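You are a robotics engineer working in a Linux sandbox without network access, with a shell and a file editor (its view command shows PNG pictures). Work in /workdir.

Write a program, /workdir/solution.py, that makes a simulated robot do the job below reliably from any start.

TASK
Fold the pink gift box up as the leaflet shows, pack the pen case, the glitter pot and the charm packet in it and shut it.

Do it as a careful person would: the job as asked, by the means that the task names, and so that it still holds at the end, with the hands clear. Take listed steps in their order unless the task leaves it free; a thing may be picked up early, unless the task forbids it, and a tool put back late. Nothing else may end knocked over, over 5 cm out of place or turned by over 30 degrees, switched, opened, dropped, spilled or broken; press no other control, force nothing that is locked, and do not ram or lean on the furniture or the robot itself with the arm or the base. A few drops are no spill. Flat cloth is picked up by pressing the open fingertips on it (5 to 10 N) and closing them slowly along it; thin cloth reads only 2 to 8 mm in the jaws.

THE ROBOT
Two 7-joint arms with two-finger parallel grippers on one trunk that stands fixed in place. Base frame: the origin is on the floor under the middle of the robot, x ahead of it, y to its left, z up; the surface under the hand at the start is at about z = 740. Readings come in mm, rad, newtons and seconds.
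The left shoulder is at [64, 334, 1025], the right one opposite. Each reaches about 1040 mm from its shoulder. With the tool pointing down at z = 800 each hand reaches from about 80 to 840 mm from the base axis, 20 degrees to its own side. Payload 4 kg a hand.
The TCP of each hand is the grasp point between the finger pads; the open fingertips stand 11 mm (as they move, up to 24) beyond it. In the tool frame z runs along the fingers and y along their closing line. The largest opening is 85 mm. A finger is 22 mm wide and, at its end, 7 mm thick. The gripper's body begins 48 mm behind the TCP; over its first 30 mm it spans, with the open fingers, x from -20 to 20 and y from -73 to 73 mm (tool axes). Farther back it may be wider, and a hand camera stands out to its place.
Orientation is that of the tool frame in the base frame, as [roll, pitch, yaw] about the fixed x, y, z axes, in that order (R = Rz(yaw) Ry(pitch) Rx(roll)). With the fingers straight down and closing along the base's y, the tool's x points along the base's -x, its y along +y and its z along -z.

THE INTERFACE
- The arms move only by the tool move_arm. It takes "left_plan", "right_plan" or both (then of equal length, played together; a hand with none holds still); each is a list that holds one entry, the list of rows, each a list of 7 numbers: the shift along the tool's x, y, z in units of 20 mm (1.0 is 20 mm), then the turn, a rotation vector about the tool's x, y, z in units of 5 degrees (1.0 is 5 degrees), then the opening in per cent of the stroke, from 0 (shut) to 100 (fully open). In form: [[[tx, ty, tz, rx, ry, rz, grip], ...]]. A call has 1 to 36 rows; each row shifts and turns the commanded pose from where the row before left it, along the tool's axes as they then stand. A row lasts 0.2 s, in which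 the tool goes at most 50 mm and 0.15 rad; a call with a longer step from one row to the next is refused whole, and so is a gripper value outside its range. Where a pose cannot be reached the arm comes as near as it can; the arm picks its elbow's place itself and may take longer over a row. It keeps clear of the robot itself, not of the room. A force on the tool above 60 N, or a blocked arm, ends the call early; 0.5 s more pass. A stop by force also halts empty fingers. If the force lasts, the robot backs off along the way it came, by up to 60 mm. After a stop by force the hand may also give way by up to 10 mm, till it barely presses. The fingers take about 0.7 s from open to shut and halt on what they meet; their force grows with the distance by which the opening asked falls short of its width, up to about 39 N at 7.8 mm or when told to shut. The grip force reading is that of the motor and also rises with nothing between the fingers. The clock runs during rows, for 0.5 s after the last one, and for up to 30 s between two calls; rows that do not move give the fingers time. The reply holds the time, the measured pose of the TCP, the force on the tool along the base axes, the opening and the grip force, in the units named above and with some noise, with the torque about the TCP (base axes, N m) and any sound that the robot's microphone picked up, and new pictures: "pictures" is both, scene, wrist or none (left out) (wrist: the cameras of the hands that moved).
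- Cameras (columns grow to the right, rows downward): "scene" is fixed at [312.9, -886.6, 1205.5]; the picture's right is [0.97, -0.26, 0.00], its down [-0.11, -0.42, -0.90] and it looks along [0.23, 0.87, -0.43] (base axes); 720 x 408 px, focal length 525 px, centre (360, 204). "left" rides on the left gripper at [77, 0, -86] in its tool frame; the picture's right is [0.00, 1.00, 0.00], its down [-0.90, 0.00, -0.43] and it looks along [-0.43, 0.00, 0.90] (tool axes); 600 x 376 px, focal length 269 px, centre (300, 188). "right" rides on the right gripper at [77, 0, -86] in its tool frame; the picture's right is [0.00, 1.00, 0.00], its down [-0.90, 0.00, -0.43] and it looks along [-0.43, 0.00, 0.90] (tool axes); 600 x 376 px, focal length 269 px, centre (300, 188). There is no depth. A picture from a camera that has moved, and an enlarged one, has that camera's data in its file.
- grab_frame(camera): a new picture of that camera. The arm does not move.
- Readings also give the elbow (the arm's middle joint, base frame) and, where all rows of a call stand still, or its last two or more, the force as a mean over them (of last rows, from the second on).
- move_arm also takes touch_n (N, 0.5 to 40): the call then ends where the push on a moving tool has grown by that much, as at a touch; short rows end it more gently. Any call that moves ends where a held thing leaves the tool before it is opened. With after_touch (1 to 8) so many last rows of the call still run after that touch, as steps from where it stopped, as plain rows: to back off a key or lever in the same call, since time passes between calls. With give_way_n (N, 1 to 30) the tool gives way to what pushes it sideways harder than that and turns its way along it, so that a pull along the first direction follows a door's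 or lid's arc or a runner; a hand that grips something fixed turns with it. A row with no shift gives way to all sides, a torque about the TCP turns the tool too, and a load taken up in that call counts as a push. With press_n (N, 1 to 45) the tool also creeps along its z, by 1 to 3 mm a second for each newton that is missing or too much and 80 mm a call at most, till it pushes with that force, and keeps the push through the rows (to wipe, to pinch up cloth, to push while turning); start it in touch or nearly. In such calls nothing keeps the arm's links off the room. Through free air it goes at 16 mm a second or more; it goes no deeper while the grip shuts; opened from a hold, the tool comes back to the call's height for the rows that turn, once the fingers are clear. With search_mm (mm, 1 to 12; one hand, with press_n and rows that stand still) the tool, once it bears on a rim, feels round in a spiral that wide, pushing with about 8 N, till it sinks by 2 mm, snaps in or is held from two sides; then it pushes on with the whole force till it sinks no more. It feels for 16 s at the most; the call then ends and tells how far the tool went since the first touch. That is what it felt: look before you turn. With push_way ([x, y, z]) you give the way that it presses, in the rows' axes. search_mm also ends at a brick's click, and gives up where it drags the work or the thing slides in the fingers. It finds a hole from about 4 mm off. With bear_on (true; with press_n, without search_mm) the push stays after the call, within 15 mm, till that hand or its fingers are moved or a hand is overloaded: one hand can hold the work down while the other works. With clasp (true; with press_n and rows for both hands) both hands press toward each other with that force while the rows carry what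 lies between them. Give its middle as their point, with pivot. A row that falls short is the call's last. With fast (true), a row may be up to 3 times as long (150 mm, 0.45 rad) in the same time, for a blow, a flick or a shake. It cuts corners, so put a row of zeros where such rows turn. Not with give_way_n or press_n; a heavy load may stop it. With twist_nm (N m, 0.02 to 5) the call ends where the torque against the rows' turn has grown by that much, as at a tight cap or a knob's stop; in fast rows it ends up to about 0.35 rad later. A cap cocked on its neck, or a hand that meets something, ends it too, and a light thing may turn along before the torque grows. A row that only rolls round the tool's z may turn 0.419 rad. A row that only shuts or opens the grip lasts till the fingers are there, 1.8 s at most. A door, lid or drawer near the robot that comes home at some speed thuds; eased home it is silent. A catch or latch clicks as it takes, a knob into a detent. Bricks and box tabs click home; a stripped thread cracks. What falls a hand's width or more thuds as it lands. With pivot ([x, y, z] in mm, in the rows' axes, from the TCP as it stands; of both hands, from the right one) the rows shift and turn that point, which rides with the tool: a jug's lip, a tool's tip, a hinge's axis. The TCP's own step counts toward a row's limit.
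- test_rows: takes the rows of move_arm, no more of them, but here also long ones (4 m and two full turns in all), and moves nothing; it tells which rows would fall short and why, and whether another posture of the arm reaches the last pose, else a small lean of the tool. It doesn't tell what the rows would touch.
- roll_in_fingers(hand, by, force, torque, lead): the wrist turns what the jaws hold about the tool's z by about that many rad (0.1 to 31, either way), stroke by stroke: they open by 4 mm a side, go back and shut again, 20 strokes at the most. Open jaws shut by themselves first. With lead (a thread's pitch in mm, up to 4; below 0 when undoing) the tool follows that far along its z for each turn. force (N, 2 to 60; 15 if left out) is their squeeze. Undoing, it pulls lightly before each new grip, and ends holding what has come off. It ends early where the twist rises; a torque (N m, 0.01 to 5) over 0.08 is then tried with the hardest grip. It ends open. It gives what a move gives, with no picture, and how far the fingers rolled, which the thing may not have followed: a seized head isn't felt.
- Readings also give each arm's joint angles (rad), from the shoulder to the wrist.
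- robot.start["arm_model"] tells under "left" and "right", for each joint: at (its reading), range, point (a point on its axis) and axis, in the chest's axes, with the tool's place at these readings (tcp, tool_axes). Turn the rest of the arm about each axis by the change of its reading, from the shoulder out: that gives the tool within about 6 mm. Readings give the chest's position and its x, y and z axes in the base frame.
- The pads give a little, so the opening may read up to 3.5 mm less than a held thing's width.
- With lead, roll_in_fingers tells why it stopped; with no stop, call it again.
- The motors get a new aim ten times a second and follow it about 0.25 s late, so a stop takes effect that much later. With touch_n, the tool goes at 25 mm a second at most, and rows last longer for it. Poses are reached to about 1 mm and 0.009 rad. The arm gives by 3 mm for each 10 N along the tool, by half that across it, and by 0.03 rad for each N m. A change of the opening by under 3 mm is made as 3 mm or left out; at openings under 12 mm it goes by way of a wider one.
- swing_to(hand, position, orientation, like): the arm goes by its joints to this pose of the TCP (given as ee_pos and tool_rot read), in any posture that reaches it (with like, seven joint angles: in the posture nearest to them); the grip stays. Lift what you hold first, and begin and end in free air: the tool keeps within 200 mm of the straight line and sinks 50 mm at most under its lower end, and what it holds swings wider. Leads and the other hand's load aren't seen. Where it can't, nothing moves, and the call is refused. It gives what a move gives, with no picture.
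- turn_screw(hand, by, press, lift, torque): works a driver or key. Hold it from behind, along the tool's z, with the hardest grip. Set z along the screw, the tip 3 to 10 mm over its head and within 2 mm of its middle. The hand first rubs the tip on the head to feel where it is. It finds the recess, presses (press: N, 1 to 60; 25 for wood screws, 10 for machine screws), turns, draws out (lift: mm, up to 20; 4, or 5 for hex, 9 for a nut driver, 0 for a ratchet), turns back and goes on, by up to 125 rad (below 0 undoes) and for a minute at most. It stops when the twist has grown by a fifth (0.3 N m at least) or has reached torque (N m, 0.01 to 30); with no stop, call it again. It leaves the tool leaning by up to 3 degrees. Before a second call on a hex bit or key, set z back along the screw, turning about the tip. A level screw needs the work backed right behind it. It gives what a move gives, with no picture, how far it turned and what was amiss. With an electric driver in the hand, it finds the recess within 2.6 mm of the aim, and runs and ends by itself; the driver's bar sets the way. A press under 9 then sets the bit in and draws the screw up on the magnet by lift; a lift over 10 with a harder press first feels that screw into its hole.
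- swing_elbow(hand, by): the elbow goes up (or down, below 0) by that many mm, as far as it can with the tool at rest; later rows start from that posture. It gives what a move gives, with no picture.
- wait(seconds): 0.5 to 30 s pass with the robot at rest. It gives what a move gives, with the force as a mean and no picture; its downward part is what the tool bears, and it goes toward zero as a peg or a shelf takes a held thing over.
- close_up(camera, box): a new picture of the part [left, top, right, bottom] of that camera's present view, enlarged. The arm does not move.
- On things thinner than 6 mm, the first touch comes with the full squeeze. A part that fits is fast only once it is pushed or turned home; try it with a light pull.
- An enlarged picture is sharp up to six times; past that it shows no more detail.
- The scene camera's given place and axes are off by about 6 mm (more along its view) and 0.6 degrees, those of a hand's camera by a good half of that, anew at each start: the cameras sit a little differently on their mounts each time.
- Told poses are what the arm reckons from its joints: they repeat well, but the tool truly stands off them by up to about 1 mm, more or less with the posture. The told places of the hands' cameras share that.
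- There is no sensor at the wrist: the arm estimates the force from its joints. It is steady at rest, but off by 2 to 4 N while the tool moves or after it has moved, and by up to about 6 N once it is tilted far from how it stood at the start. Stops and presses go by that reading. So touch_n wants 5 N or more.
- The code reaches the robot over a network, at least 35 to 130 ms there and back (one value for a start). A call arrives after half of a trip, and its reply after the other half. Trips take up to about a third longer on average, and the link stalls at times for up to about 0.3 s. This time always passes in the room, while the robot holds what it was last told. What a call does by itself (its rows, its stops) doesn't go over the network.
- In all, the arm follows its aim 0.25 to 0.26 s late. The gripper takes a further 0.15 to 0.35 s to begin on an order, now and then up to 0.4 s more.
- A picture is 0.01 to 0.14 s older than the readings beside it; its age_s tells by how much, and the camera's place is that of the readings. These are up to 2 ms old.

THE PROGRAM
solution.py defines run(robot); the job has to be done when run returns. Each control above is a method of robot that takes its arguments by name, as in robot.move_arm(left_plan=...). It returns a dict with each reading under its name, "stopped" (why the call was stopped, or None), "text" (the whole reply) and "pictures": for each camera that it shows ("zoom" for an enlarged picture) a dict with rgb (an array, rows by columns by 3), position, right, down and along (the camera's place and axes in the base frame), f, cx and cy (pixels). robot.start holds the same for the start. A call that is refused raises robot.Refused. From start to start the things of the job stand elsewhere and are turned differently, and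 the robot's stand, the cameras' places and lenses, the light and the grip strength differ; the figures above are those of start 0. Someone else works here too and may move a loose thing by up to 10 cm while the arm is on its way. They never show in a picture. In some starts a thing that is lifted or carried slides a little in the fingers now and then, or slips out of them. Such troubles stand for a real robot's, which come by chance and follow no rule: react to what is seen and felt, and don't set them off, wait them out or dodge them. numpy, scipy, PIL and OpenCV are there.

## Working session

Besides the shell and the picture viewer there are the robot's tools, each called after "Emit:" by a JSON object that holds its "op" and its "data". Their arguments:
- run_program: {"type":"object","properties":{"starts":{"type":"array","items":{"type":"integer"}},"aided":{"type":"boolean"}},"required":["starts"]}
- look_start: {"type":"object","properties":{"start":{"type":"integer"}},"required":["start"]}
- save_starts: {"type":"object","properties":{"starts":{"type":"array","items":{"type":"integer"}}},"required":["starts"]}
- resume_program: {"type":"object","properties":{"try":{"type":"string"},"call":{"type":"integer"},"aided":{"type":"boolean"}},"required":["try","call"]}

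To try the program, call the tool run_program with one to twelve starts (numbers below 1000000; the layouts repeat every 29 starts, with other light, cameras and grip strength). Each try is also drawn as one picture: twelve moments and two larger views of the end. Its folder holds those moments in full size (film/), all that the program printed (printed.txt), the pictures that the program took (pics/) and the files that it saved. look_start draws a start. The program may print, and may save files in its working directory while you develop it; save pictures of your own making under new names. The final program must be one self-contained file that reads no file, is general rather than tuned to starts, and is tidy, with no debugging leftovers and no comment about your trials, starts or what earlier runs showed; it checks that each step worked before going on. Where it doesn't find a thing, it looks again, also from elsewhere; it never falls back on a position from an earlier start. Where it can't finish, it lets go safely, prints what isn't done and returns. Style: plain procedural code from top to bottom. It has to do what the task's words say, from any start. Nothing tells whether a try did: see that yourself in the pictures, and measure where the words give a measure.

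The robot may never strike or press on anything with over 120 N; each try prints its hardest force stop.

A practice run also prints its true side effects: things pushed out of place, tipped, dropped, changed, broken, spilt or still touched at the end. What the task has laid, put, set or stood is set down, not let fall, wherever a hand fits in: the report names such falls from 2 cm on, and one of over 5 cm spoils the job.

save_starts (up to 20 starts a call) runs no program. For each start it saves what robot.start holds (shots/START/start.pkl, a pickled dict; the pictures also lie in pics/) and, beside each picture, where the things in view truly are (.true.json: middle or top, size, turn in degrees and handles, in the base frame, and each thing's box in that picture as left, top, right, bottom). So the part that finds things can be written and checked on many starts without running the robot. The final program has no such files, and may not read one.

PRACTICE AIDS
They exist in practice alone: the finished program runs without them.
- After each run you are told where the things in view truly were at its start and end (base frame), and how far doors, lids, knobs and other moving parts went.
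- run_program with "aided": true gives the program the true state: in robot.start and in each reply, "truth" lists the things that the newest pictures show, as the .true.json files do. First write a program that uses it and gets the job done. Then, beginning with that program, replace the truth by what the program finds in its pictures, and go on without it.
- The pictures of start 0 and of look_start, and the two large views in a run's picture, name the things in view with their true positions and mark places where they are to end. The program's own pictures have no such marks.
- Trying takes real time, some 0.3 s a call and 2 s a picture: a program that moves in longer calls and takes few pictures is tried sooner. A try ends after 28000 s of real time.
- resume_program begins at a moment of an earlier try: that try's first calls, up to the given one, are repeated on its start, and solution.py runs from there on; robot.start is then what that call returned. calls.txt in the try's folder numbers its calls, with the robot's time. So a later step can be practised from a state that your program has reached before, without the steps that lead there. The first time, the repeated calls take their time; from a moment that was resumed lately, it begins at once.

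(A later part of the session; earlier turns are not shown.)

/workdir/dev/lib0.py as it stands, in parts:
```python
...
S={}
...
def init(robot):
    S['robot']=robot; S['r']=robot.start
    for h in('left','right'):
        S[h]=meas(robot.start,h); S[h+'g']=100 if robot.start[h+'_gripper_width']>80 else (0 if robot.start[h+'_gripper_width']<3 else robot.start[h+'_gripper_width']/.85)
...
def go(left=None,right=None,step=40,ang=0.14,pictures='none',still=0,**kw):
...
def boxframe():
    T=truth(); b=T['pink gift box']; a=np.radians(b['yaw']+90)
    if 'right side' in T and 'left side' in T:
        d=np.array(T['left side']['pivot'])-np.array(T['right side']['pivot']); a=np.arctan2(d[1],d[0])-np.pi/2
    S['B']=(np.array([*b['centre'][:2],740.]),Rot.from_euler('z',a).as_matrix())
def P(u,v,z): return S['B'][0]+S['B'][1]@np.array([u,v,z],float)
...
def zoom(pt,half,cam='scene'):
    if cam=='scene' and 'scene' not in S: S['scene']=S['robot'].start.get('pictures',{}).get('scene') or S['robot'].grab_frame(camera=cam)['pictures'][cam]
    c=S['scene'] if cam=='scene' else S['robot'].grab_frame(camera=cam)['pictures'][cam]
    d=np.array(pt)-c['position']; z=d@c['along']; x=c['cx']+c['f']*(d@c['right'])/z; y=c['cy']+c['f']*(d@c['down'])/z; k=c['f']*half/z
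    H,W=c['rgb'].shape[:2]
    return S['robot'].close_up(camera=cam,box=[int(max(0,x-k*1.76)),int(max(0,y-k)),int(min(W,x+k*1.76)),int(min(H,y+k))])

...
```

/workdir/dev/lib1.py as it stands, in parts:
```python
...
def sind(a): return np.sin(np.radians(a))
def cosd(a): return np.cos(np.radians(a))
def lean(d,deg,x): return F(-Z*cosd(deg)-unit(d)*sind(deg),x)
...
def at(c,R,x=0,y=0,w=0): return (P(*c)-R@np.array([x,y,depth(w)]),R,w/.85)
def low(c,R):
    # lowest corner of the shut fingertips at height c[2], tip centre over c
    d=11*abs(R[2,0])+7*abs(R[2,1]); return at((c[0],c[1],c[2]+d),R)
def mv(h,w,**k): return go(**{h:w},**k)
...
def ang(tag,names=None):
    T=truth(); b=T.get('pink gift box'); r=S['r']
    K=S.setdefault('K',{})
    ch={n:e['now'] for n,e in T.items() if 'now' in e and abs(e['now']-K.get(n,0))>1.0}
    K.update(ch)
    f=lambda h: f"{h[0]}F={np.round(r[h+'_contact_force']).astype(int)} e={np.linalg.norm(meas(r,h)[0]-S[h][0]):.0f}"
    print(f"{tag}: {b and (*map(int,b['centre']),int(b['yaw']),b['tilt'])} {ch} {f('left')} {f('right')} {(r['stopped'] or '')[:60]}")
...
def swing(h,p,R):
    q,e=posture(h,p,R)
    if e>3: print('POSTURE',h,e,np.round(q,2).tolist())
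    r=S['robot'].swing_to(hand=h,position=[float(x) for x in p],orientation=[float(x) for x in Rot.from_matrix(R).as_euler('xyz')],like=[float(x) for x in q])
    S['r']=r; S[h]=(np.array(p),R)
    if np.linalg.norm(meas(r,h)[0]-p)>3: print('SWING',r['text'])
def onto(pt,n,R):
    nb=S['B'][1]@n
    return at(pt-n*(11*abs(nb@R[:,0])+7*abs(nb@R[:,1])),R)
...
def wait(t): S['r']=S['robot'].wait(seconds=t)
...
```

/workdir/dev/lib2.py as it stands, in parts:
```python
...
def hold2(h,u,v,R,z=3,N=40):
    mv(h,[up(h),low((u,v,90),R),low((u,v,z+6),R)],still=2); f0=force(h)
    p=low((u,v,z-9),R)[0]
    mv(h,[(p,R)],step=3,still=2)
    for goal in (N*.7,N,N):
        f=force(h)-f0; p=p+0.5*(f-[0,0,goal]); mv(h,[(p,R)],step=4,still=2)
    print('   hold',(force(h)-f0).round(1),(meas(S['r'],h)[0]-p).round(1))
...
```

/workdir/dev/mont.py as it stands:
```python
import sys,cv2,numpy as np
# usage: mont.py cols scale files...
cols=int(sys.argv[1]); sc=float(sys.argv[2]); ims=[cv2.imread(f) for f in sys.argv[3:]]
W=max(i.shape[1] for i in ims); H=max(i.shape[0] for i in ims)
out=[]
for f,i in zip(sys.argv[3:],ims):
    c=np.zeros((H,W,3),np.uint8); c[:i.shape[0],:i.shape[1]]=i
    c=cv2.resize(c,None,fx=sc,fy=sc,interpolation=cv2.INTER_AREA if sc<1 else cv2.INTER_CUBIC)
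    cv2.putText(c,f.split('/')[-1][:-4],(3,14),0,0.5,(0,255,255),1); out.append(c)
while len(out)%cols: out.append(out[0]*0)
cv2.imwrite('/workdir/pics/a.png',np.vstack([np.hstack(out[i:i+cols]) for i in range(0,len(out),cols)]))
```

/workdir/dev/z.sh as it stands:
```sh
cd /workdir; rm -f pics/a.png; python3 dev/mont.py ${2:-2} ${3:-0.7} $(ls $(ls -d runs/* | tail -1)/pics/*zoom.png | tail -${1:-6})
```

Emit:
{"op": "resume_program", "data": {"try": "036_start12", "call": 158, "aided": true}}

```text
start 12: the program ran to its end; ended at 537 s after 30 calls; force stops 0; side effects: order box lid is still touched; picture: runs/037_start12/film.png
truly, at the start (base frame, mm): pink gift box middle [439.0, -52.0, 741.0], turned -94.0 degrees; pen case middle [464.0, 223.0, 749.0], turned -73.0 degrees; pink gift box inside top [441.0, -52.0, 743.0], turned -94.0 degrees; glitter pot middle [401.0, -352.0, 750.0], turned -89.0 degrees; charm packet middle [472.0, -328.0, 749.0], turned -71.0 degrees; pink gift box left side middle [448.0, 63.0, 741.0], turned to 0.0 degrees (shut 90.0, open 0.0); pink gift box left back ear middle [547.0, 56.0, 741.0], turned to 0.0 degrees (shut 90.0, open 0.0); pink gift box left front ear middle [345.0, 70.0, 741.0], turned to -0.0 degrees (shut 90.0, open 0.0); pink gift box back wall middle [540.0, -60.0, 741.0], turned to -0.0 degrees (shut 90.0, open 0.0); pink gift box front wall middle [339.0, -45.0, 741.0], turned to -0.0 degrees (shut 90.0, open 0.0); pink gift box wall top middle [311.0, -43.0, 741.0], turned to -0.0 degrees (shut 90.0, open 0.0); pink gift box left lid wing middle [646.0, 38.0, 741.0], turned to 0.0 degrees (shut 90.0, open 0.0); pink gift box inner wall middle [284.0, -41.0, 741.0],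 turned to 0.0 degrees (shut 90.0, open 0.0); pink gift box lid middle [635.0, -67.0, 741.0], turned to 0.0 degrees (shut 90.0, open 0.0); pink gift box right back ear middle [531.0, -175.0, 741.0], turned to 0.0 degrees (shut 90.0, open 0.0); pink gift box right side middle [431.0, -168.0, 741.0], turned to 0.0 degrees (shut 90.0, open 0.0)
truly, at the end (base frame, mm): pink gift box middle [328.0, -45.0, 741.0], turned -93.0 degrees; pen case middle [464.0, 223.0, 749.0], turned -73.0 degrees; pink gift box inside top [330.0, -45.0, 743.0], turned -93.0 degrees; glitter pot middle [401.0, -352.0, 750.0], turned -89.0 degrees; charm packet middle [472.0, -328.0, 749.0], turned -71.0 degrees; pink gift box lid middle [413.0, -49.0, 849.0], turned to 52.8 degrees (shut 90.0, open 0.0); pink gift box lid flap middle [375.0, -47.0, 923.0], turned to 57.7 degrees (shut 90.0, open 0.0); pink gift box left lid wing middle [399.0, 39.0, 847.0], turned to 88.4 degrees (shut 90.0, open 0.0); pink gift box wall top middle [254.0, -42.0, 789.0], turned to 93.6 degrees (shut 90.0, open 0.0); pink gift box right lid wing middle [391.0, -135.0, 847.0], turned to 89.6 degrees (shut 90.0, open 0.0); pink gift box back wall middle [419.0, -49.0, 761.0], turned to 53.1 degrees (shut 90.0, open 0.0); pink gift box front wall middle [251.0, -41.0, 766.0], turned to 89.4 degrees (shut 90.0, open 0.0); pink gift box inner wall middle [258.0, -42.0, 765.0], turned to 85.6 degrees (shut 90.0, open 0.0); pink gift box left back ear middle [404.0, 16.0, 765.0], turned to 89.1 degrees (shut 90.0, open 0.0); pink gift box right back ear middle [399.0, -113.0, 765.0], turned to 88.9 degrees (shut 90.0, open 0.0); pink gift box right front ear middle [252.0, -104.0, 765.0], turned to 89.6 degrees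 (shut 90.0, open 0.0)
truly, parts that move: pink gift box left side turns from 90 (shut) to 0 (open) degrees: 0 at the start, 0 to 90.5 on the way, 90.5 at the end; pink gift box left back ear turns from 90 (shut) to 0 (open) degrees: 0 at the start, 0 to 92.7 on the way, 89.1 at the end; pink gift box left front ear turns from 90 (shut) to 0 (open) degrees: -0 at the start, -0 to -0 on the way, -0 at the end; pink gift box back wall turns from 90 (shut) to 0 (open) degrees: -0 at the start, -0.2 to 90.6 on the way, 53.1 at the end; pink gift box front wall turns from 90 (shut) to 0 (open) degrees: -0 at the start, -0 to 90.4 on the way, 89.4 at the end; pink gift box wall top turns from 90 (shut) to 0 (open) degrees: -0 at the start, -0 to 93.7 on the way, 93.6 at the end; pink gift box left lid wing turns from 90 (shut) to 0 (open) degrees: 0 at the start, 0 to 89.2 on the way, 88.4 at the end; pink gift box inner wall turns from 90 (shut) to 0 (open) degrees: 0 at the start, 0 to 85.6 on the way, 85.6 at the end
start: (373, -48, 741, -93, 0) {'lid flap': 55.9, 'wall top': 93.7, 'front wall': 89.4, 'left side': 90.5, 'left back ear': 92.6, 'right lid wing': 90.1, 'right side': 90.5, 'left lid wing': 88.2, 'back wall': 43.5, 'right back ear': 91.7} lF=[1 0 1] e=0 rF=[-2  0  0] e=0 
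   hold [ 0.1  0.6 21.2] [ 1.2 -4.1 11.5]
hold: (373, -48, 741, -93, 0) {} lF=[ 2  1 20] e=12 rF=[ 0 -2  0] e=0 
top: (373, -48, 742, -93, 0) {'lid': 5.3, 'back wall': 85.1} lF=[ 2  1 20] e=12 rF=[0 0 1] e=0 
138: (373, -48, 741, -92, 0) {'lid': 46.1, 'back wall': 90.6} lF=[ 2  0 20] e=12 rF=[ 2 -1  2] e=1 
claw: (344, -46, 741, -93, 0) {'lid': 43.3} lF=[ 1  0 -1] e=1 rF=[2 1 3] e=0 
158: (344, -46, 741, -93, 0) {'lid': 51.3} lF=[-1  0 -2] e=0 rF=[3 0 6] e=3 
flap 235: (344, -46, 741, -93, 0) {'lid flap': 98.2, 'back wall': 80.4, 'lid': 60.7, 'inner wall': 85.5, 'right front ear': 89.6} lF=[-4  1  0] e=1 rF=[2 0 7] e=3 
flap 255: (344, -46, 741, -93, 0) {'lid flap': 111.8, 'left back ear': 90.8} lF=[-4  0  0] e=1 rF=[2 0 7] e=3 
flap 274: (344, -46, 741, -93, 0) {'lid flap': 123.9, 'right back ear': 90.6} lF=[-3  0 -1] e=1 rF=[2 0 7] e=3 
167: (344, -46, 741, -93, 0) {'back wall': 81.8, 'lid flap': 115.5, 'lid': 62.3} lF=[-2 -1  0] e=1 rF=[2 1 8] e=2 
B off: (340, -46, 741, -93, 0) {'back wall': 90.5, 'lid flap': 61.0, 'lid': 58.1} lF=[1 2 1] e=2 rF=[ 2 -1  3] e=1 
lid 175: (335, -46, 741, -93, 0) {'lid': 75.8} lF=[1 2 1] e=1 rF=[3 0 4] e=2 
lid 182: (333, -46, 741, -93, 0) {'lid': 83.8, 'lid flap': 50.2} lF=[1 2 1] e=1 rF=[ 1 -2 10] e=4 
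lid 186: (333, -46, 741, -93, 0) {'lid': 85.4, 'lid flap': 39.2} lF=[1 2 1] e=1 rF=[ 0 -2 18] e=8 
rel: (328, -45, 741, -93, 0) {'lid': 52.8, 'lid flap': 57.7, 'back wall': 53.1, 'left back ear': 89.1, 'right back ear': 88.9} lF=[1 2 1] e=1 rF=[1 0 0] e=1 
later: (328, -45, 741, -93, 0) {} lF=[1 2 1] e=1 rF=[1 0 0] e=1
```

```bash
bash /workdir/dev/z.sh 6
```

```text
(no output)
```

View /workdir/pics/a.png

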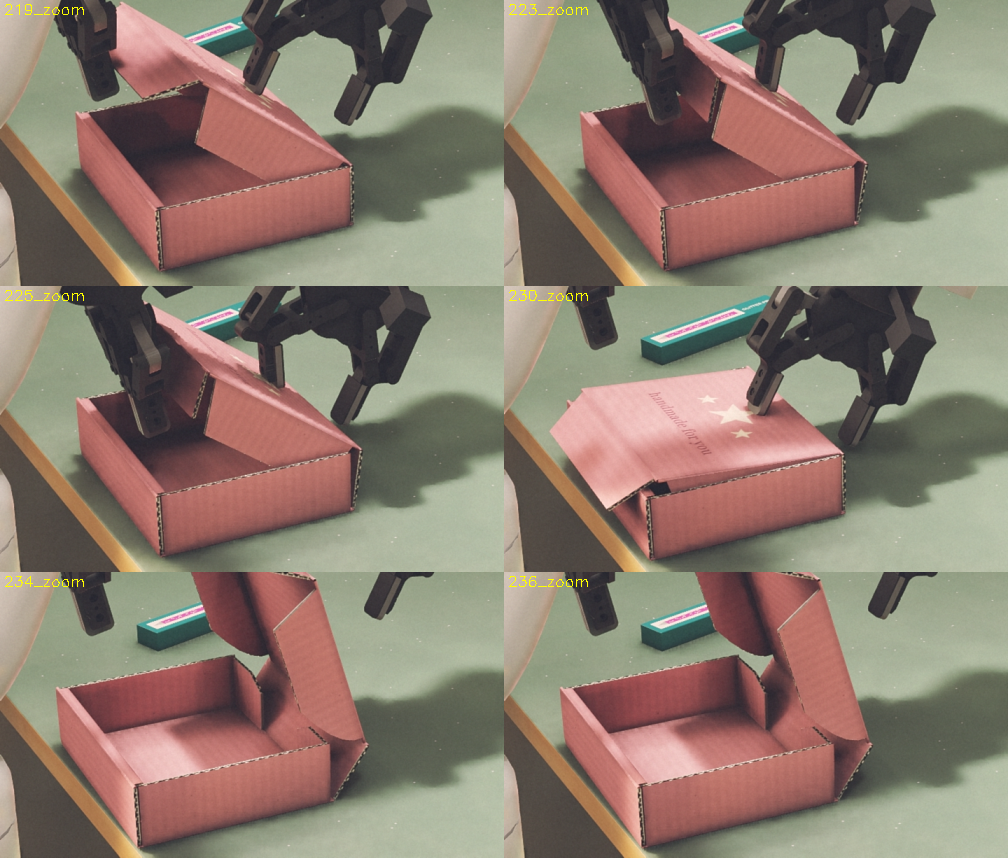

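```bash
cd /workdir; cat > dev/e18.py <<'E'
def run(robot):
    init(robot); boxframe(); ang('start'); h='right'; o='left'; v=0
    RB=lean(-U,12,-U); swing(o,*low((-83,v,130),RB)[:2]); hold2(o,-83,v,RB,z=49,N=22); boxframe(); ang('hold')
    R0=lean(-V,10,U); swing(h,P(250,v,220),R0)
    E=lambda u,z: at((u,v,z),R0,-11)
    mv(h,[E(76.5+190*cosd(a),190*sind(a)-25) for a in np.linspace(28,89,10)],step=25); ang('top')
    def lid(b,s):
        R=lean(-V+1.5*U*np.clip((b-100)/30,0,1),10+8*np.clip((b-100)/30,0,1),U)
        return onto(np.array([76.5+s*cosd(b)+1.4*sind(b),v,49.4+s*sind(b)-1.4*cosd(b)]),np.array([-sind(b),0,cosd(b)]),R)
    mv(h,[lid(b,np.interp(b,[105,140],[112,90])) for b in np.linspace(95,140,12)],step=15,still=1); ang('140')
    p,R=S[o]; mv(o,[(p+[0,0,16],R),at((-100,v,60),RB,-11),at((-100,v,105),RB,-11)],step=10); ang('B off')
    mv(h,[lid(b,np.interp(b,[140,158],[90,65])) for b in np.linspace(143,158,6)],step=5,still=1); ang('158'); zoom(P(0,0,60),110)
    def flap(b,t,l=26): return at((76.5+143*cosd(b)+l*cosd(t)+1.4*sind(t),v,49.4+143*sind(b)+l*sind(t)-1.4*cosd(t)),RB,-11)
    for t0,t1 in ((200,235),(241,255),(260,274)):
        mv(o,[flap(158,t) for t in np.linspace(t0,t1,5)],step=10,still=1); ang(f'flap {t1}')
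    zoom(P(0,0,60),110)
    go(left=[flap(b,274) for b in (160,162,164,166,167)],right=[lid(b,65) for b in (160,163,166,169,171)],still=1); ang('167'); zoom(P(0,0,60),110)
    p,R=S[o]; mv(o,[(p+[-25,0,5],R),(p+[-40,0,80],R)],step=10); ang('B off')
    for b in (177,184,190):
        mv(h,[lid(b,65)],step=3,still=1); ang(f'lid {b}')
    zoom(P(0,0,60),110); wait(8)
    p,R=S[h]; mv(h,[(p+[0,0,8],R),(p+[30,0,100],R)],step=6); ang('rel'); zoom(P(0,0,60),110)
    wait(20); ang('later'); zoom(P(0,0,60),110)
E
cat dev/lib0.py dev/lib1.py dev/lib2.py dev/e18.py > solution.py
```

```text
(no output)
```

Emit:
{"op": "resume_program", "data": {"try": "036_start12", "call": 158, "aided": true}}

```text
start 12: the program ran to its end; ended at 533 s after 29 calls; force stops 0; side effects: order box lid is still touched; picture: runs/038_start12/film.png
truly, at the start (base frame, mm): pink gift box middle [439.0, -52.0, 741.0], turned -94.0 degrees; pen case middle [464.0, 223.0, 749.0], turned -73.0 degrees; pink gift box inside top [441.0, -52.0, 743.0], turned -94.0 degrees; glitter pot middle [401.0, -352.0, 750.0], turned -89.0 degrees; charm packet middle [472.0, -328.0, 749.0], turned -71.0 degrees; pink gift box left side middle [448.0, 63.0, 741.0], turned to 0.0 degrees (shut 90.0, open 0.0); pink gift box left back ear middle [547.0, 56.0, 741.0], turned to 0.0 degrees (shut 90.0, open 0.0); pink gift box left front ear middle [345.0, 70.0, 741.0], turned to -0.0 degrees (shut 90.0, open 0.0); pink gift box back wall middle [540.0, -60.0, 741.0], turned to -0.0 degrees (shut 90.0, open 0.0); pink gift box front wall middle [339.0, -45.0, 741.0], turned to -0.0 degrees (shut 90.0, open 0.0); pink gift box wall top middle [311.0, -43.0, 741.0], turned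 to -0.0 degrees (shut 90.0, open 0.0); pink gift box left lid wing middle [646.0, 38.0, 741.0], turned to 0.0 degrees (shut 90.0, open 0.0); pink gift box inner wall middle [284.0, -41.0, 741.0], turned to 0.0 degrees (shut 90.0, open 0.0); pink gift box lid middle [635.0, -67.0, 741.0], turned to 0.0 degrees (shut 90.0, open 0.0); pink gift box right back ear middle [531.0, -175.0, 741.0], turned to 0.0 degrees (shut 90.0, open 0.0); pink gift box right side middle [431.0, -168.0, 741.0], turned to 0.0 degrees (shut 90.0, open 0.0)
truly, at the end (base frame, mm): pink gift box middle [394.0, -48.0, 741.0], turned -93.0 degrees; pen case middle [464.0, 223.0, 749.0], turned -73.0 degrees; pink gift box inside top [395.0, -48.0, 743.0], turned -93.0 degrees; glitter pot middle [401.0, -352.0, 750.0], turned -89.0 degrees; charm packet middle [472.0, -328.0, 749.0], turned -71.0 degrees; pink gift box lid flap middle [378.0, -47.0, 909.0], turned to 11.6 degrees (shut 90.0, open 0.0); pink gift box lid middle [439.0, -50.0, 842.0], turned to 58.2 degrees (shut 90.0, open 0.0); pink gift box right lid wing middle [419.0, -136.0, 832.0], turned to 90.0 degrees (shut 90.0, open 0.0); pink gift box left lid wing middle [427.0, 38.0, 832.0], turned to 88.4 degrees (shut 90.0, open 0.0); pink gift box wall top middle [320.0, -44.0, 789.0], turned to 93.6 degrees (shut 90.0, open 0.0); pink gift box front wall middle [317.0, -44.0, 766.0], turned to 89.4 degrees (shut 90.0, open 0.0); pink gift box inner wall middle [324.0, -45.0, 765.0], turned to 85.5 degrees (shut 90.0, open 0.0); pink gift box back wall middle [478.0, -52.0, 764.0], turned to 71.9 degrees (shut 90.0, open 0.0); pink gift box right front ear middle [317.0, -106.0, 765.0], turned to 89.6 degrees (shut 90.0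, open 0.0); pink gift box right back ear middle [464.0, -116.0, 765.0], turned to 88.6 degrees (shut 90.0, open 0.0); pink gift box left back ear middle [470.0, 13.0, 765.0], turned to 89.2 degrees (shut 90.0, open 0.0)
truly, parts that move: pink gift box left side turns from 90 (shut) to 0 (open) degrees: 0 at the start, 0 to 90.5 on the way, 90.5 at the end; pink gift box left back ear turns from 90 (shut) to 0 (open) degrees: 0 at the start, 0 to 92.6 on the way, 89.2 at the end; pink gift box left front ear turns from 90 (shut) to 0 (open) degrees: -0 at the start, -0 to -0 on the way, -0 at the end; pink gift box back wall turns from 90 (shut) to 0 (open) degrees: -0 at the start, -0 to 90.6 on the way, 71.9 at the end; pink gift box front wall turns from 90 (shut) to 0 (open) degrees: -0 at the start, -0 to 90.5 on the way, 89.4 at the end; pink gift box wall top turns from 90 (shut) to 0 (open) degrees: -0 at the start, -0 to 93.7 on the way, 93.6 at the end; pink gift box left lid wing turns from 90 (shut) to 0 (open) degrees: 0 at the start, 0 to 88.4 on the way, 88.4 at the end; pink gift box inner wall turns from 90 (shut) to 0 (open) degrees: 0 at the start, 0 to 85.5 on the way, 85.5 at the end
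start: (373, -48, 741, -93, 0) {'lid flap': 55.9, 'wall top': 93.7, 'inner wall': 85.5, 'front wall': 89.4, 'left side': 90.5, 'left back ear': 92.6, 'right lid wing': 90.1, 'right side': 90.5, 'left lid wing': 88.2, 'back wall': 43.5} lF=[1 0 1] e=0 rF=[-2  0  0] e=0 
   hold [ 0.7 -0.6 20. ] [ 0.3 -3.9 10.6]
hold: (373, -48, 741, -93, 0) {'right back ear': 91.7} lF=[ 3 -1 19] e=11 rF=[-1 -1  0] e=0 
top: (373, -48, 742, -93, 1) {'lid': 5.4, 'back wall': 85.2} lF=[ 2 -1 19] e=11 rF=[ 0 -1  1] e=0 
140: (373, -48, 741, -93, 0) {'lid': 48.5, 'back wall': 90.6} lF=[ 2 -1 19] e=11 rF=[1 0 2] e=1 
B off: (373, -48, 741, -93, 0) {} lF=[ 0  1 -1] e=1 rF=[ 1 -1  2] e=1 
158: (371, -48, 741, -93, 0) {'lid': 65.8} lF=[ 0  1 -1] e=1 rF=[1 0 2] e=1 
flap 235: (381, -48, 741, -93, 0) {'lid': 68.8, 'lid flap': 61.5, 'right front ear': 89.6} lF=[0 1 2] e=1 rF=[1 0 1] e=1 
flap 255: (389, -48, 741, -93, 0) {'lid flap': 62.7, 'lid': 70.7} lF=[0 0 1] e=0 rF=[1 0 1] e=1 
flap 274: (396, -49, 741, -93, 0) {'lid flap': 61.6, 'lid': 72.4} lF=[-1  1  0] e=1 rF=[1 0 1] e=1 
167: (396, -48, 741, -93, 0) {'lid': 82.1, 'lid flap': 56.1} lF=[1 0 0] e=0 rF=[0 0 2] e=1 
B off: (396, -49, 741, -93, 0) {} lF=[2 1 0] e=2 rF=[0 0 2] e=1 
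lid 177: (395, -49, 741, -93, 0) {'lid': 84.8, 'lid flap': 43.5} lF=[2 1 0] e=1 rF=[ 1 -2  5] e=2 
lid 184: (395, -49, 741, -93, 0) {'lid': 87.2, 'lid flap': 24.2} lF=[2 1 0] e=1 rF=[ 0 -4 12] e=6 
lid 190: (395, -49, 741, -93, 0) {'lid': 90.6, 'lid flap': -3.1, 'back wall': 88.5} lF=[2 1 0] e=1 rF=[ 1 -4 20] e=9 
rel: (394, -48, 741, -93, 0) {'lid flap': 11.6, 'lid': 58.2, 'back wall': 71.9, 'right back ear': 88.6, 'left back ear': 89.2} lF=[2 1 0] e=1 rF=[ 1 -1  0] e=1 
later: (394, -48, 741, -93, 0) {} lF=[2 1 0] e=1 rF=[ 0 -1  0] e=1
```

```bash
bash /workdir/dev/z.sh 6
```

```text
(no output)
```

View /workdir/pics/a.png

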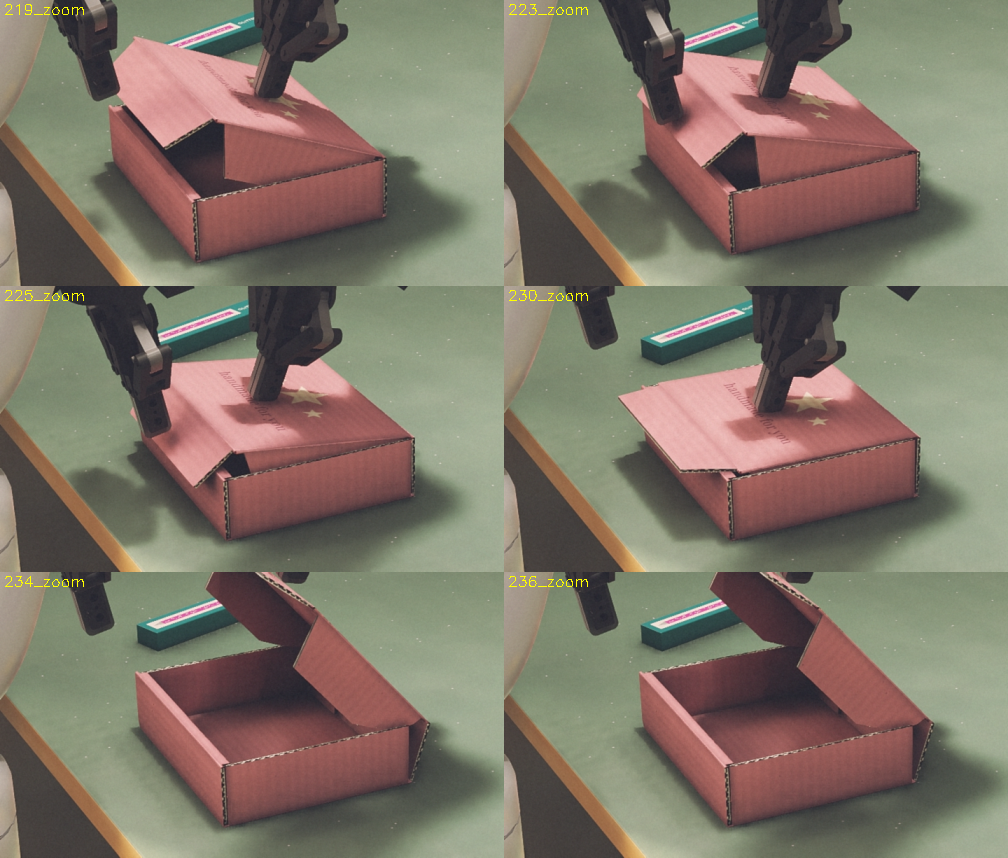

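```bash
cd /workdir; python3 - <<'E'
s=open('dev/e18.py').read()
i=s.index("    for t0,t1 in ((200,235)")
s=s[:i]+'''    mv(o,[flap(158,t) for t in np.linspace(195,222,5)],step=10,still=1); ang('taken')
    p,R=S[h]; mv(h,[(p+[10,0,25],R),at((95,v,90),R,-11),at((90,v,32),R,-11)],step=15); ang('A off')
    mv(h,[at((77,v,32),R,-11)],step=4,still=1); ang('A back'); zoom(P(0,0,60),110)
    for t0,t1 in ((226,240),(244,258),(262,276)):
        mv(o,[flap(158,t) for t in np.linspace(t0,t1,5)],step=10,still=1); ang(f'flap {t1}')
    zoom(P(0,0,60),110)
    mv(o,[flap(b,276) for b in (160,162,164,166,167)],still=1); ang('167')
    p,R=S[o]; mv(o,[(p+[-18,0,2],R),(p+[-18,0,45],R)],step=6); ang('B off'); zoom(P(0,0,60),110)
    mv(o,[low((-40,v,100),RB),low((-40,v,70),RB)],step=10)
    for z in (58,50,44):
        mv(o,[low((-40,v,z),RB)],step=4,still=1); ang(f'down {z}')
    wait(8)
    mv(o,[low((-40,v,60),RB),low((-90,v,130),RB)],step=8); ang('rel')
    p,R=S[h]; mv(h,[(p+[10,0,0],R),(p+[40,0,100],R)],step=8); ang('rel'); zoom(P(0,0,60),110)
    wait(25); ang('later'); zoom(P(0,0,60),110)
'''
open('dev/e18.py','w').write(s)
E
cat dev/lib0.py dev/lib1.py dev/lib2.py dev/e18.py > solution.py
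```

```text
(no output)
```

Emit:
{"op": "resume_program", "data": {"try": "036_start12", "call": 158, "aided": true}}

```text
start 12: the program ran to its end; ended at 550 s after 34 calls; force stops 0; side effects: none; picture: runs/039_start12/film.png
truly, at the start (base frame, mm): pink gift box middle [439.0, -52.0, 741.0], turned -94.0 degrees; pen case middle [464.0, 223.0, 749.0], turned -73.0 degrees; pink gift box inside top [441.0, -52.0, 743.0], turned -94.0 degrees; glitter pot middle [401.0, -352.0, 750.0], turned -89.0 degrees; charm packet middle [472.0, -328.0, 749.0], turned -71.0 degrees; pink gift box left side middle [448.0, 63.0, 741.0], turned to 0.0 degrees (shut 90.0, open 0.0); pink gift box left back ear middle [547.0, 56.0, 741.0], turned to 0.0 degrees (shut 90.0, open 0.0); pink gift box left front ear middle [345.0, 70.0, 741.0], turned to -0.0 degrees (shut 90.0, open 0.0); pink gift box back wall middle [540.0, -60.0, 741.0], turned to -0.0 degrees (shut 90.0, open 0.0); pink gift box front wall middle [339.0, -45.0, 741.0], turned to -0.0 degrees (shut 90.0, open 0.0); pink gift box wall top middle [311.0, -43.0, 741.0], turned to -0.0 degrees (shut 90.0, open 0.0); pink gift box left lid wing middle [646.0, 38.0, 741.0], turned to 0.0 degrees (shut 90.0, open 0.0); pink gift box inner wall middle [284.0, -41.0, 741.0], turned to 0.0 degrees (shut 90.0, open 0.0); pink gift box lid middle [635.0, -67.0, 741.0], turned to 0.0 degrees (shut 90.0, open 0.0); pink gift box right back ear middle [531.0, -175.0, 741.0], turned to 0.0 degrees (shut 90.0, open 0.0); pink gift box right side middle [431.0, -168.0, 741.0], turned to 0.0 degrees (shut 90.0, open 0.0)
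truly, at the end (base frame, mm): pink gift box middle [369.0, -47.0, 741.0], turned -93.0 degrees; pen case middle [464.0, 223.0, 749.0], turned -73.0 degrees; glitter pot middle [401.0, -352.0, 750.0], turned -89.0 degrees; charm packet middle [472.0, -328.0, 749.0], turned -71.0 degrees; pink gift box wall top middle [296.0, -44.0, 789.0], turned to 93.6 degrees (shut 90.0, open 0.0); pink gift box front wall middle [292.0, -44.0, 766.0], turned to 89.4 degrees (shut 90.0, open 0.0); pink gift box inner wall middle [299.0, -44.0, 765.0], turned to 85.5 degrees (shut 90.0, open 0.0); pink gift box lid flap middle [304.0, -44.0, 763.0], turned to 84.6 degrees (shut 90.0, open 0.0); pink gift box back wall middle [447.0, -51.0, 766.0], turned to 87.5 degrees (shut 90.0, open 0.0); pink gift box right front ear middle [293.0, -106.0, 765.0], turned to 89.6 degrees (shut 90.0, open 0.0); pink gift box lid middle [376.0, -48.0, 786.0], turned to 95.1 degrees (shut 90.0, open 0.0); pink gift box right back ear middle [440.0, -115.0, 765.0], turned to 89.5 degrees (shut 90.0, open 0.0); pink gift box left back ear middle [445.0, 14.0, 765.0], turned to 89.5 degrees (shut 90.0, open 0.0); pink gift box right lid wing middle [370.0, -134.0, 768.0], turned to 89.6 degrees (shut 90.0, open 0.0); pink gift box right side middle [365.0, -138.0, 766.0], turned to 90.5 degrees (shut 90.0, open 0.0); pink gift box left side middle [373.0, 44.0, 766.0], turned to 90.5 degrees (shut 90.0, open 0.0)
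truly, parts that move: pink gift box left side turns from 90 (shut) to 0 (open) degrees: 0 at the start, 0 to 90.5 on the way, 90.5 at the end; pink gift box left back ear turns from 90 (shut) to 0 (open) degrees: 0 at the start, 0 to 92.6 on the way, 89.5 at the end; pink gift box left front ear turns from 90 (shut) to 0 (open) degrees: -0 at the start, -0 to -0 on the way, -0 at the end; pink gift box back wall turns from 90 (shut) to 0 (open) degrees: -0 at the start, -0 to 90.6 on the way, 87.5 at the end; pink gift box front wall turns from 90 (shut) to 0 (open) degrees: -0 at the start, -0 to 90.5 on the way, 89.4 at the end; pink gift box wall top turns from 90 (shut) to 0 (open) degrees: -0 at the start, -0 to 93.7 on the way, 93.6 at the end; pink gift box left lid wing turns from 90 (shut) to 0 (open) degrees: 0 at the start, 0 to 88.4 on the way, 88.3 at the end; pink gift box inner wall turns from 90 (shut) to 0 (open) degrees: 0 at the start, 0 to 85.5 on the way, 85.5 at the end
start: (373, -48, 741, -93, 0) {'lid flap': 55.9, 'wall top': 93.7, 'inner wall': 85.5, 'front wall': 89.4, 'left side': 90.5, 'left back ear': 92.6, 'right lid wing': 90.1, 'right side': 90.5, 'left lid wing': 88.2, 'back wall': 43.5} lF=[1 0 1] e=0 rF=[-2  0  0] e=0 
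   hold [ 0.7 -0.6 20. ] [ 0.3 -3.9 10.6]
hold: (373, -48, 741, -93, 0) {'right back ear': 91.7} lF=[ 3 -1 19] e=11 rF=[-1 -1  0] e=0 
top: (373, -48, 742, -93, 0) {'lid': 5.4, 'back wall': 85.3} lF=[ 2  0 19] e=11 rF=[0 0 1] e=0 
140: (373, -48, 741, -93, 0) {'lid': 48.7, 'back wall': 90.6} lF=[ 2  0 19] e=11 rF=[ 1 -1  2] e=1 
B off: (371, -48, 741, -93, 0) {} lF=[ 0  0 -1] e=1 rF=[ 1 -1  2] e=1 
158: (370, -47, 741, -93, 0) {'lid': 65.5} lF=[ 0  0 -1] e=0 rF=[1 0 2] e=1 
taken: (376, -47, 741, -93, 0) {'lid': 67.7, 'lid flap': 61.4, 'right front ear': 89.6} lF=[-1  1  1] e=1 rF=[ 1 -1  1] e=1 
A off: (376, -47, 741, -93, 0) {} lF=[-1  1  1] e=1 rF=[ 1 -1  1] e=1 
A back: (372, -47, 741, -93, 0) {'lid flap': 68.7} lF=[-1  1  1] e=1 rF=[ 2 -1  2] e=1 
flap 240: (372, -47, 741, -93, 0) {'lid flap': 82.7, 'back wall': 89.0} lF=[-4  1  2] e=1 rF=[ 3 -1  2] e=1 
flap 258: (371, -47, 741, -93, 0) {'lid flap': 96.9, 'back wall': 86.3, 'lid': 71.1} lF=[-3  1  1] e=1 rF=[ 4 -1  2] e=2 
flap 276: (371, -47, 741, -93, 0) {'lid flap': 111.8, 'back wall': 84.8, 'right back ear': 89.4, 'left back ear': 89.7, 'lid': 72.7} lF=[-3  0  0] e=1 rF=[ 4 -1  1] e=2 
167: (371, -47, 741, -93, 0) {'lid flap': 107.2, 'back wall': 86.0, 'lid': 80.1} lF=[-2  2  3] e=1 rF=[ 3 -1  1] e=1 
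B off: (369, -47, 741, -93, 0) {'lid flap': 91.8} lF=[-1  0 -2] e=1 rF=[ 1 -1  1] e=0 
down 58: (369, -47, 741, -93, 0) {'back wall': 87.1, 'lid flap': 89.4, 'lid': 89.4} lF=[2 0 1] e=1 rF=[ 1 -1  1] e=0 
down 50: (369, -47, 741, -93, 0) {'lid flap': 86.8, 'lid': 92.8} lF=[3 1 0] e=1 rF=[ 1 -1  1] e=0 
down 44: (369, -47, 741, -93, 0) {'lid flap': 84.6, 'lid': 95.1} lF=[3 0 1] e=1 rF=[ 1 -1  1] e=0 
rel: (369, -47, 741, -93, 0) {} lF=[ 1  1 -2] e=1 rF=[ 1 -1  1] e=0 
rel: (369, -47, 741, -93, 0) {} lF=[ 1  0 -2] e=1 rF=[ 0 -1  0] e=0 
later: (369, -47, 741, -93, 0) {} lF=[ 1  1 -2] e=1 rF=[0 0 0] e=0
```

```bash
bash /workdir/dev/z.sh 6
```

```text
(no output)
```

View /workdir/pics/a.png

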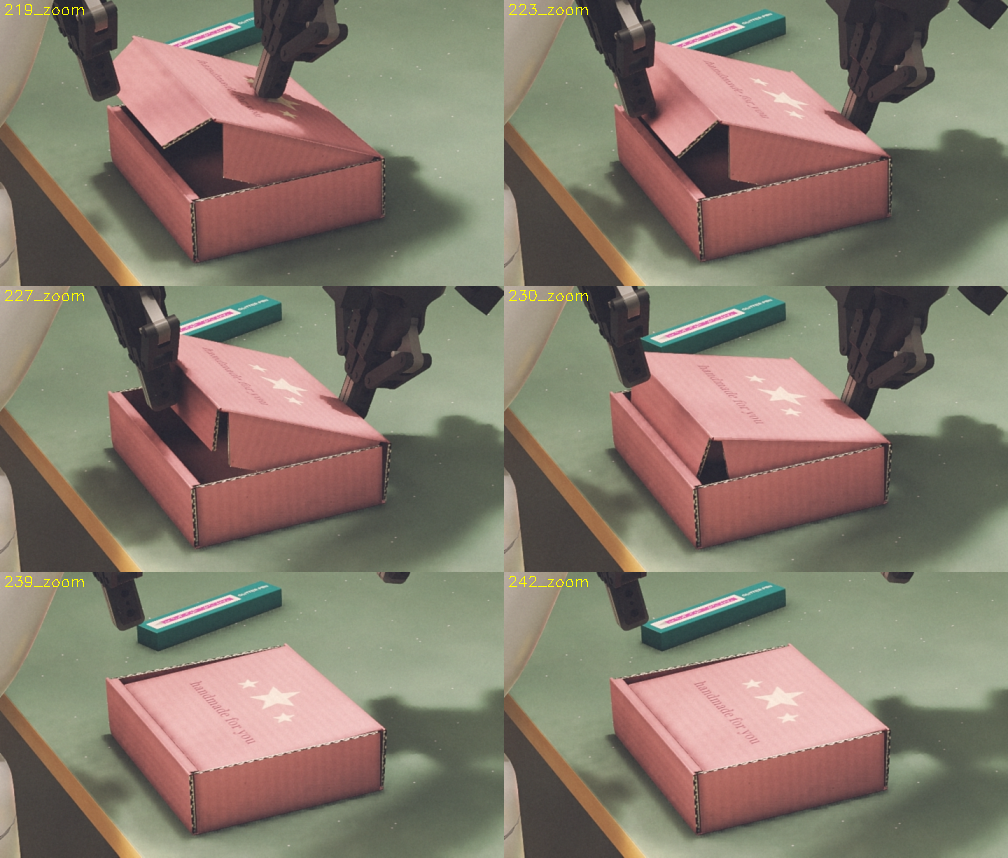

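```bash
cd /workdir
python3 dev/mont.py 4 0.5 $(for n in 1 2 3 4 5 6; do ls shots/$n/pics/*left.png shots/$n/pics/*right.png; done); python3 - <<'E'
import pickle,json,glob
for n in range(15):
    s=pickle.load(open(f'/workdir/shots/{n}/start.pkl','rb'))
    t=json.load(open(glob.glob(f'/workdir/shots/{n}/pics/*scene*.true.json')[0]))
    t=t if isinstance(t,list) else t['things']
    d={e['name']:e for e in t}
    print(n,[ (k[:6],*map(int,d[k]['centre']),int(d[k]['yaw'])) for k in('pink gift box','pen case','glitter pot','charm packet') if k in d],[int(x) for x in s['left_ee_pos']],[int(x) for x in s['right_ee_pos']],round(s['pictures']['left']['f']),s['pictures']['left']['rgb'].shape[:2],[int(x) for x in s['chest position']])
E
```

```text
0 [('pink g', 453, -145, 741, -104), ('pen ca', 521, 144, 749, -24), ('glitte', 384, -390, 750, -68), ('charm ', 494, -411, 749, -113)] [375, -20, 1027] [442, -463, 1059] 269 (376, 600) [0, 0, 1024]
1 [('pink g', 554, -119, 741, -126), ('pen ca', 566, 242, 749, 111), ('glitte', 425, -336, 750, -88), ('charm ', 525, -341, 749, -82)] [529, 121, 1017] [504, -384, 1059] 269 (376, 600) [0, 0, 1024]
2 [('pink g', 547, -166, 741, -60), ('pen ca', 506, 144, 749, -78), ('glitte', 423, -399, 750, -92), ('charm ', 538, -403, 749, -88)] [542, 25, 1073] [483, -399, 1026] 269 (376, 600) [0, 0, 1024]
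3 [('pink g', 399, -90, 741, -84), ('pen ca', 470, 241, 749, 104), ('glitte', 359, -302, 750, -95), ('charm ', 428, -294, 749, -98)] [448, 102, 1067] [491, -436, 1072] 269 (376, 600) [0, 0, 1024]
4 [('pink g', 472, 29, 741, -73), ('pen ca', 482, 355, 749, -17), ('glitte', 391, -180, 750, -102), ('charm ', 504, -225, 749, -102)] [507, 194, 1026] [493, -226, 1037] 269 (376, 600) [0, 0, 1024]
5 [('pink g', 438, 44, 741, -78), ('pen ca', 439, 346, 749, -63), ('glitte', 320, -188, 750, -91), ('charm ', 454, -182, 749, -114)] [468, 274, 1012] [503, -205, 1048] 269 (376, 600) [0, 0, 1024]
6 [('pink g', 594, 44, 741, -114), ('pen ca', 573, 338, 749, -44), ('glitte', 467, -228, 750, -118), ('charm ', 594, -262, 749, -88)] [495, 223, 1010] [503, -204, 1028] 269 (376, 600) [0, 0, 1024]
7 [('pink g', 502, -21, 741, -121), ('pen ca', 375, 339, 749, 111), ('glitte', 402, -236, 750, -114), ('charm ', 480, -255, 749, -58)] [432, 155, 1077] [527, -296, 1011] 269 (376, 600) [0, 0, 1024]
8 [('pink g', 469, -149, 741, -109), ('pen ca', 497, 142, 749, 52), ('glitte', 380, -391, 750, -57), ('charm ', 473, -405, 749, -92)] [458, 23, 982] [514, -549, 1007] 269 (376, 600) [0, 0, 1024]
9 [('pink g', 450, 100, 741, -54), ('pen ca', 421, 348, 749, -72), ('glitte', 417, -193, 750, -94), ('charm ', 542, -189, 749, -79)] [480, 253, 1055] [504, -201, 980] 269 (376, 600) [0, 0, 1025]
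10 [('pink g', 450, 78, 741, -105), ('pen ca', 478, 390, 749, -48), ('glitte', 395, -187, 750, -80), ('charm ', 491, -214, 749, -99)] [479, 255, 1079] [518, -162, 1040] 269 (376, 600) [0, 0, 1024]
11 [('pink g', 394, -50, 741, -101), ('pen ca', 343, 191, 749, -143), ('glitte', 369, -388, 750, -101), ('charm ', 449, -416, 749, -107)] [376, 2, 1029] [538, -459, 989] 269 (376, 600) [0, 0, 1024]
12 [('pink g', 439, -52, 741, -94), ('pen ca', 464, 223, 749, -73), ('glitte', 401, -352, 750, -89), ('charm ', 472, -328, 749, -71)] [453, 68, 1045] [521, -413, 1040] 269 (376, 600) [0, 0, 1024]
13 [('pink g', 433, 1, 741, -103), ('pen ca', 350, 359, 749, 175), ('glitte', 336, -205, 750, -76), ('charm ', 428, -223, 749, -77)] [485, 243, 1044] [487, -241, 1009] 269 (376, 600) [0, 0, 1024]
14 [('pink g', 401, 5, 741, -100), ('pen ca', 432, 288, 749, -160), ('glitte', 368, -254, 750, -70), ('charm ', 469, -225, 749, -103)] [441, 127, 1064] [489, -235, 992] 269 (376, 600) [0, 0, 1024]
```

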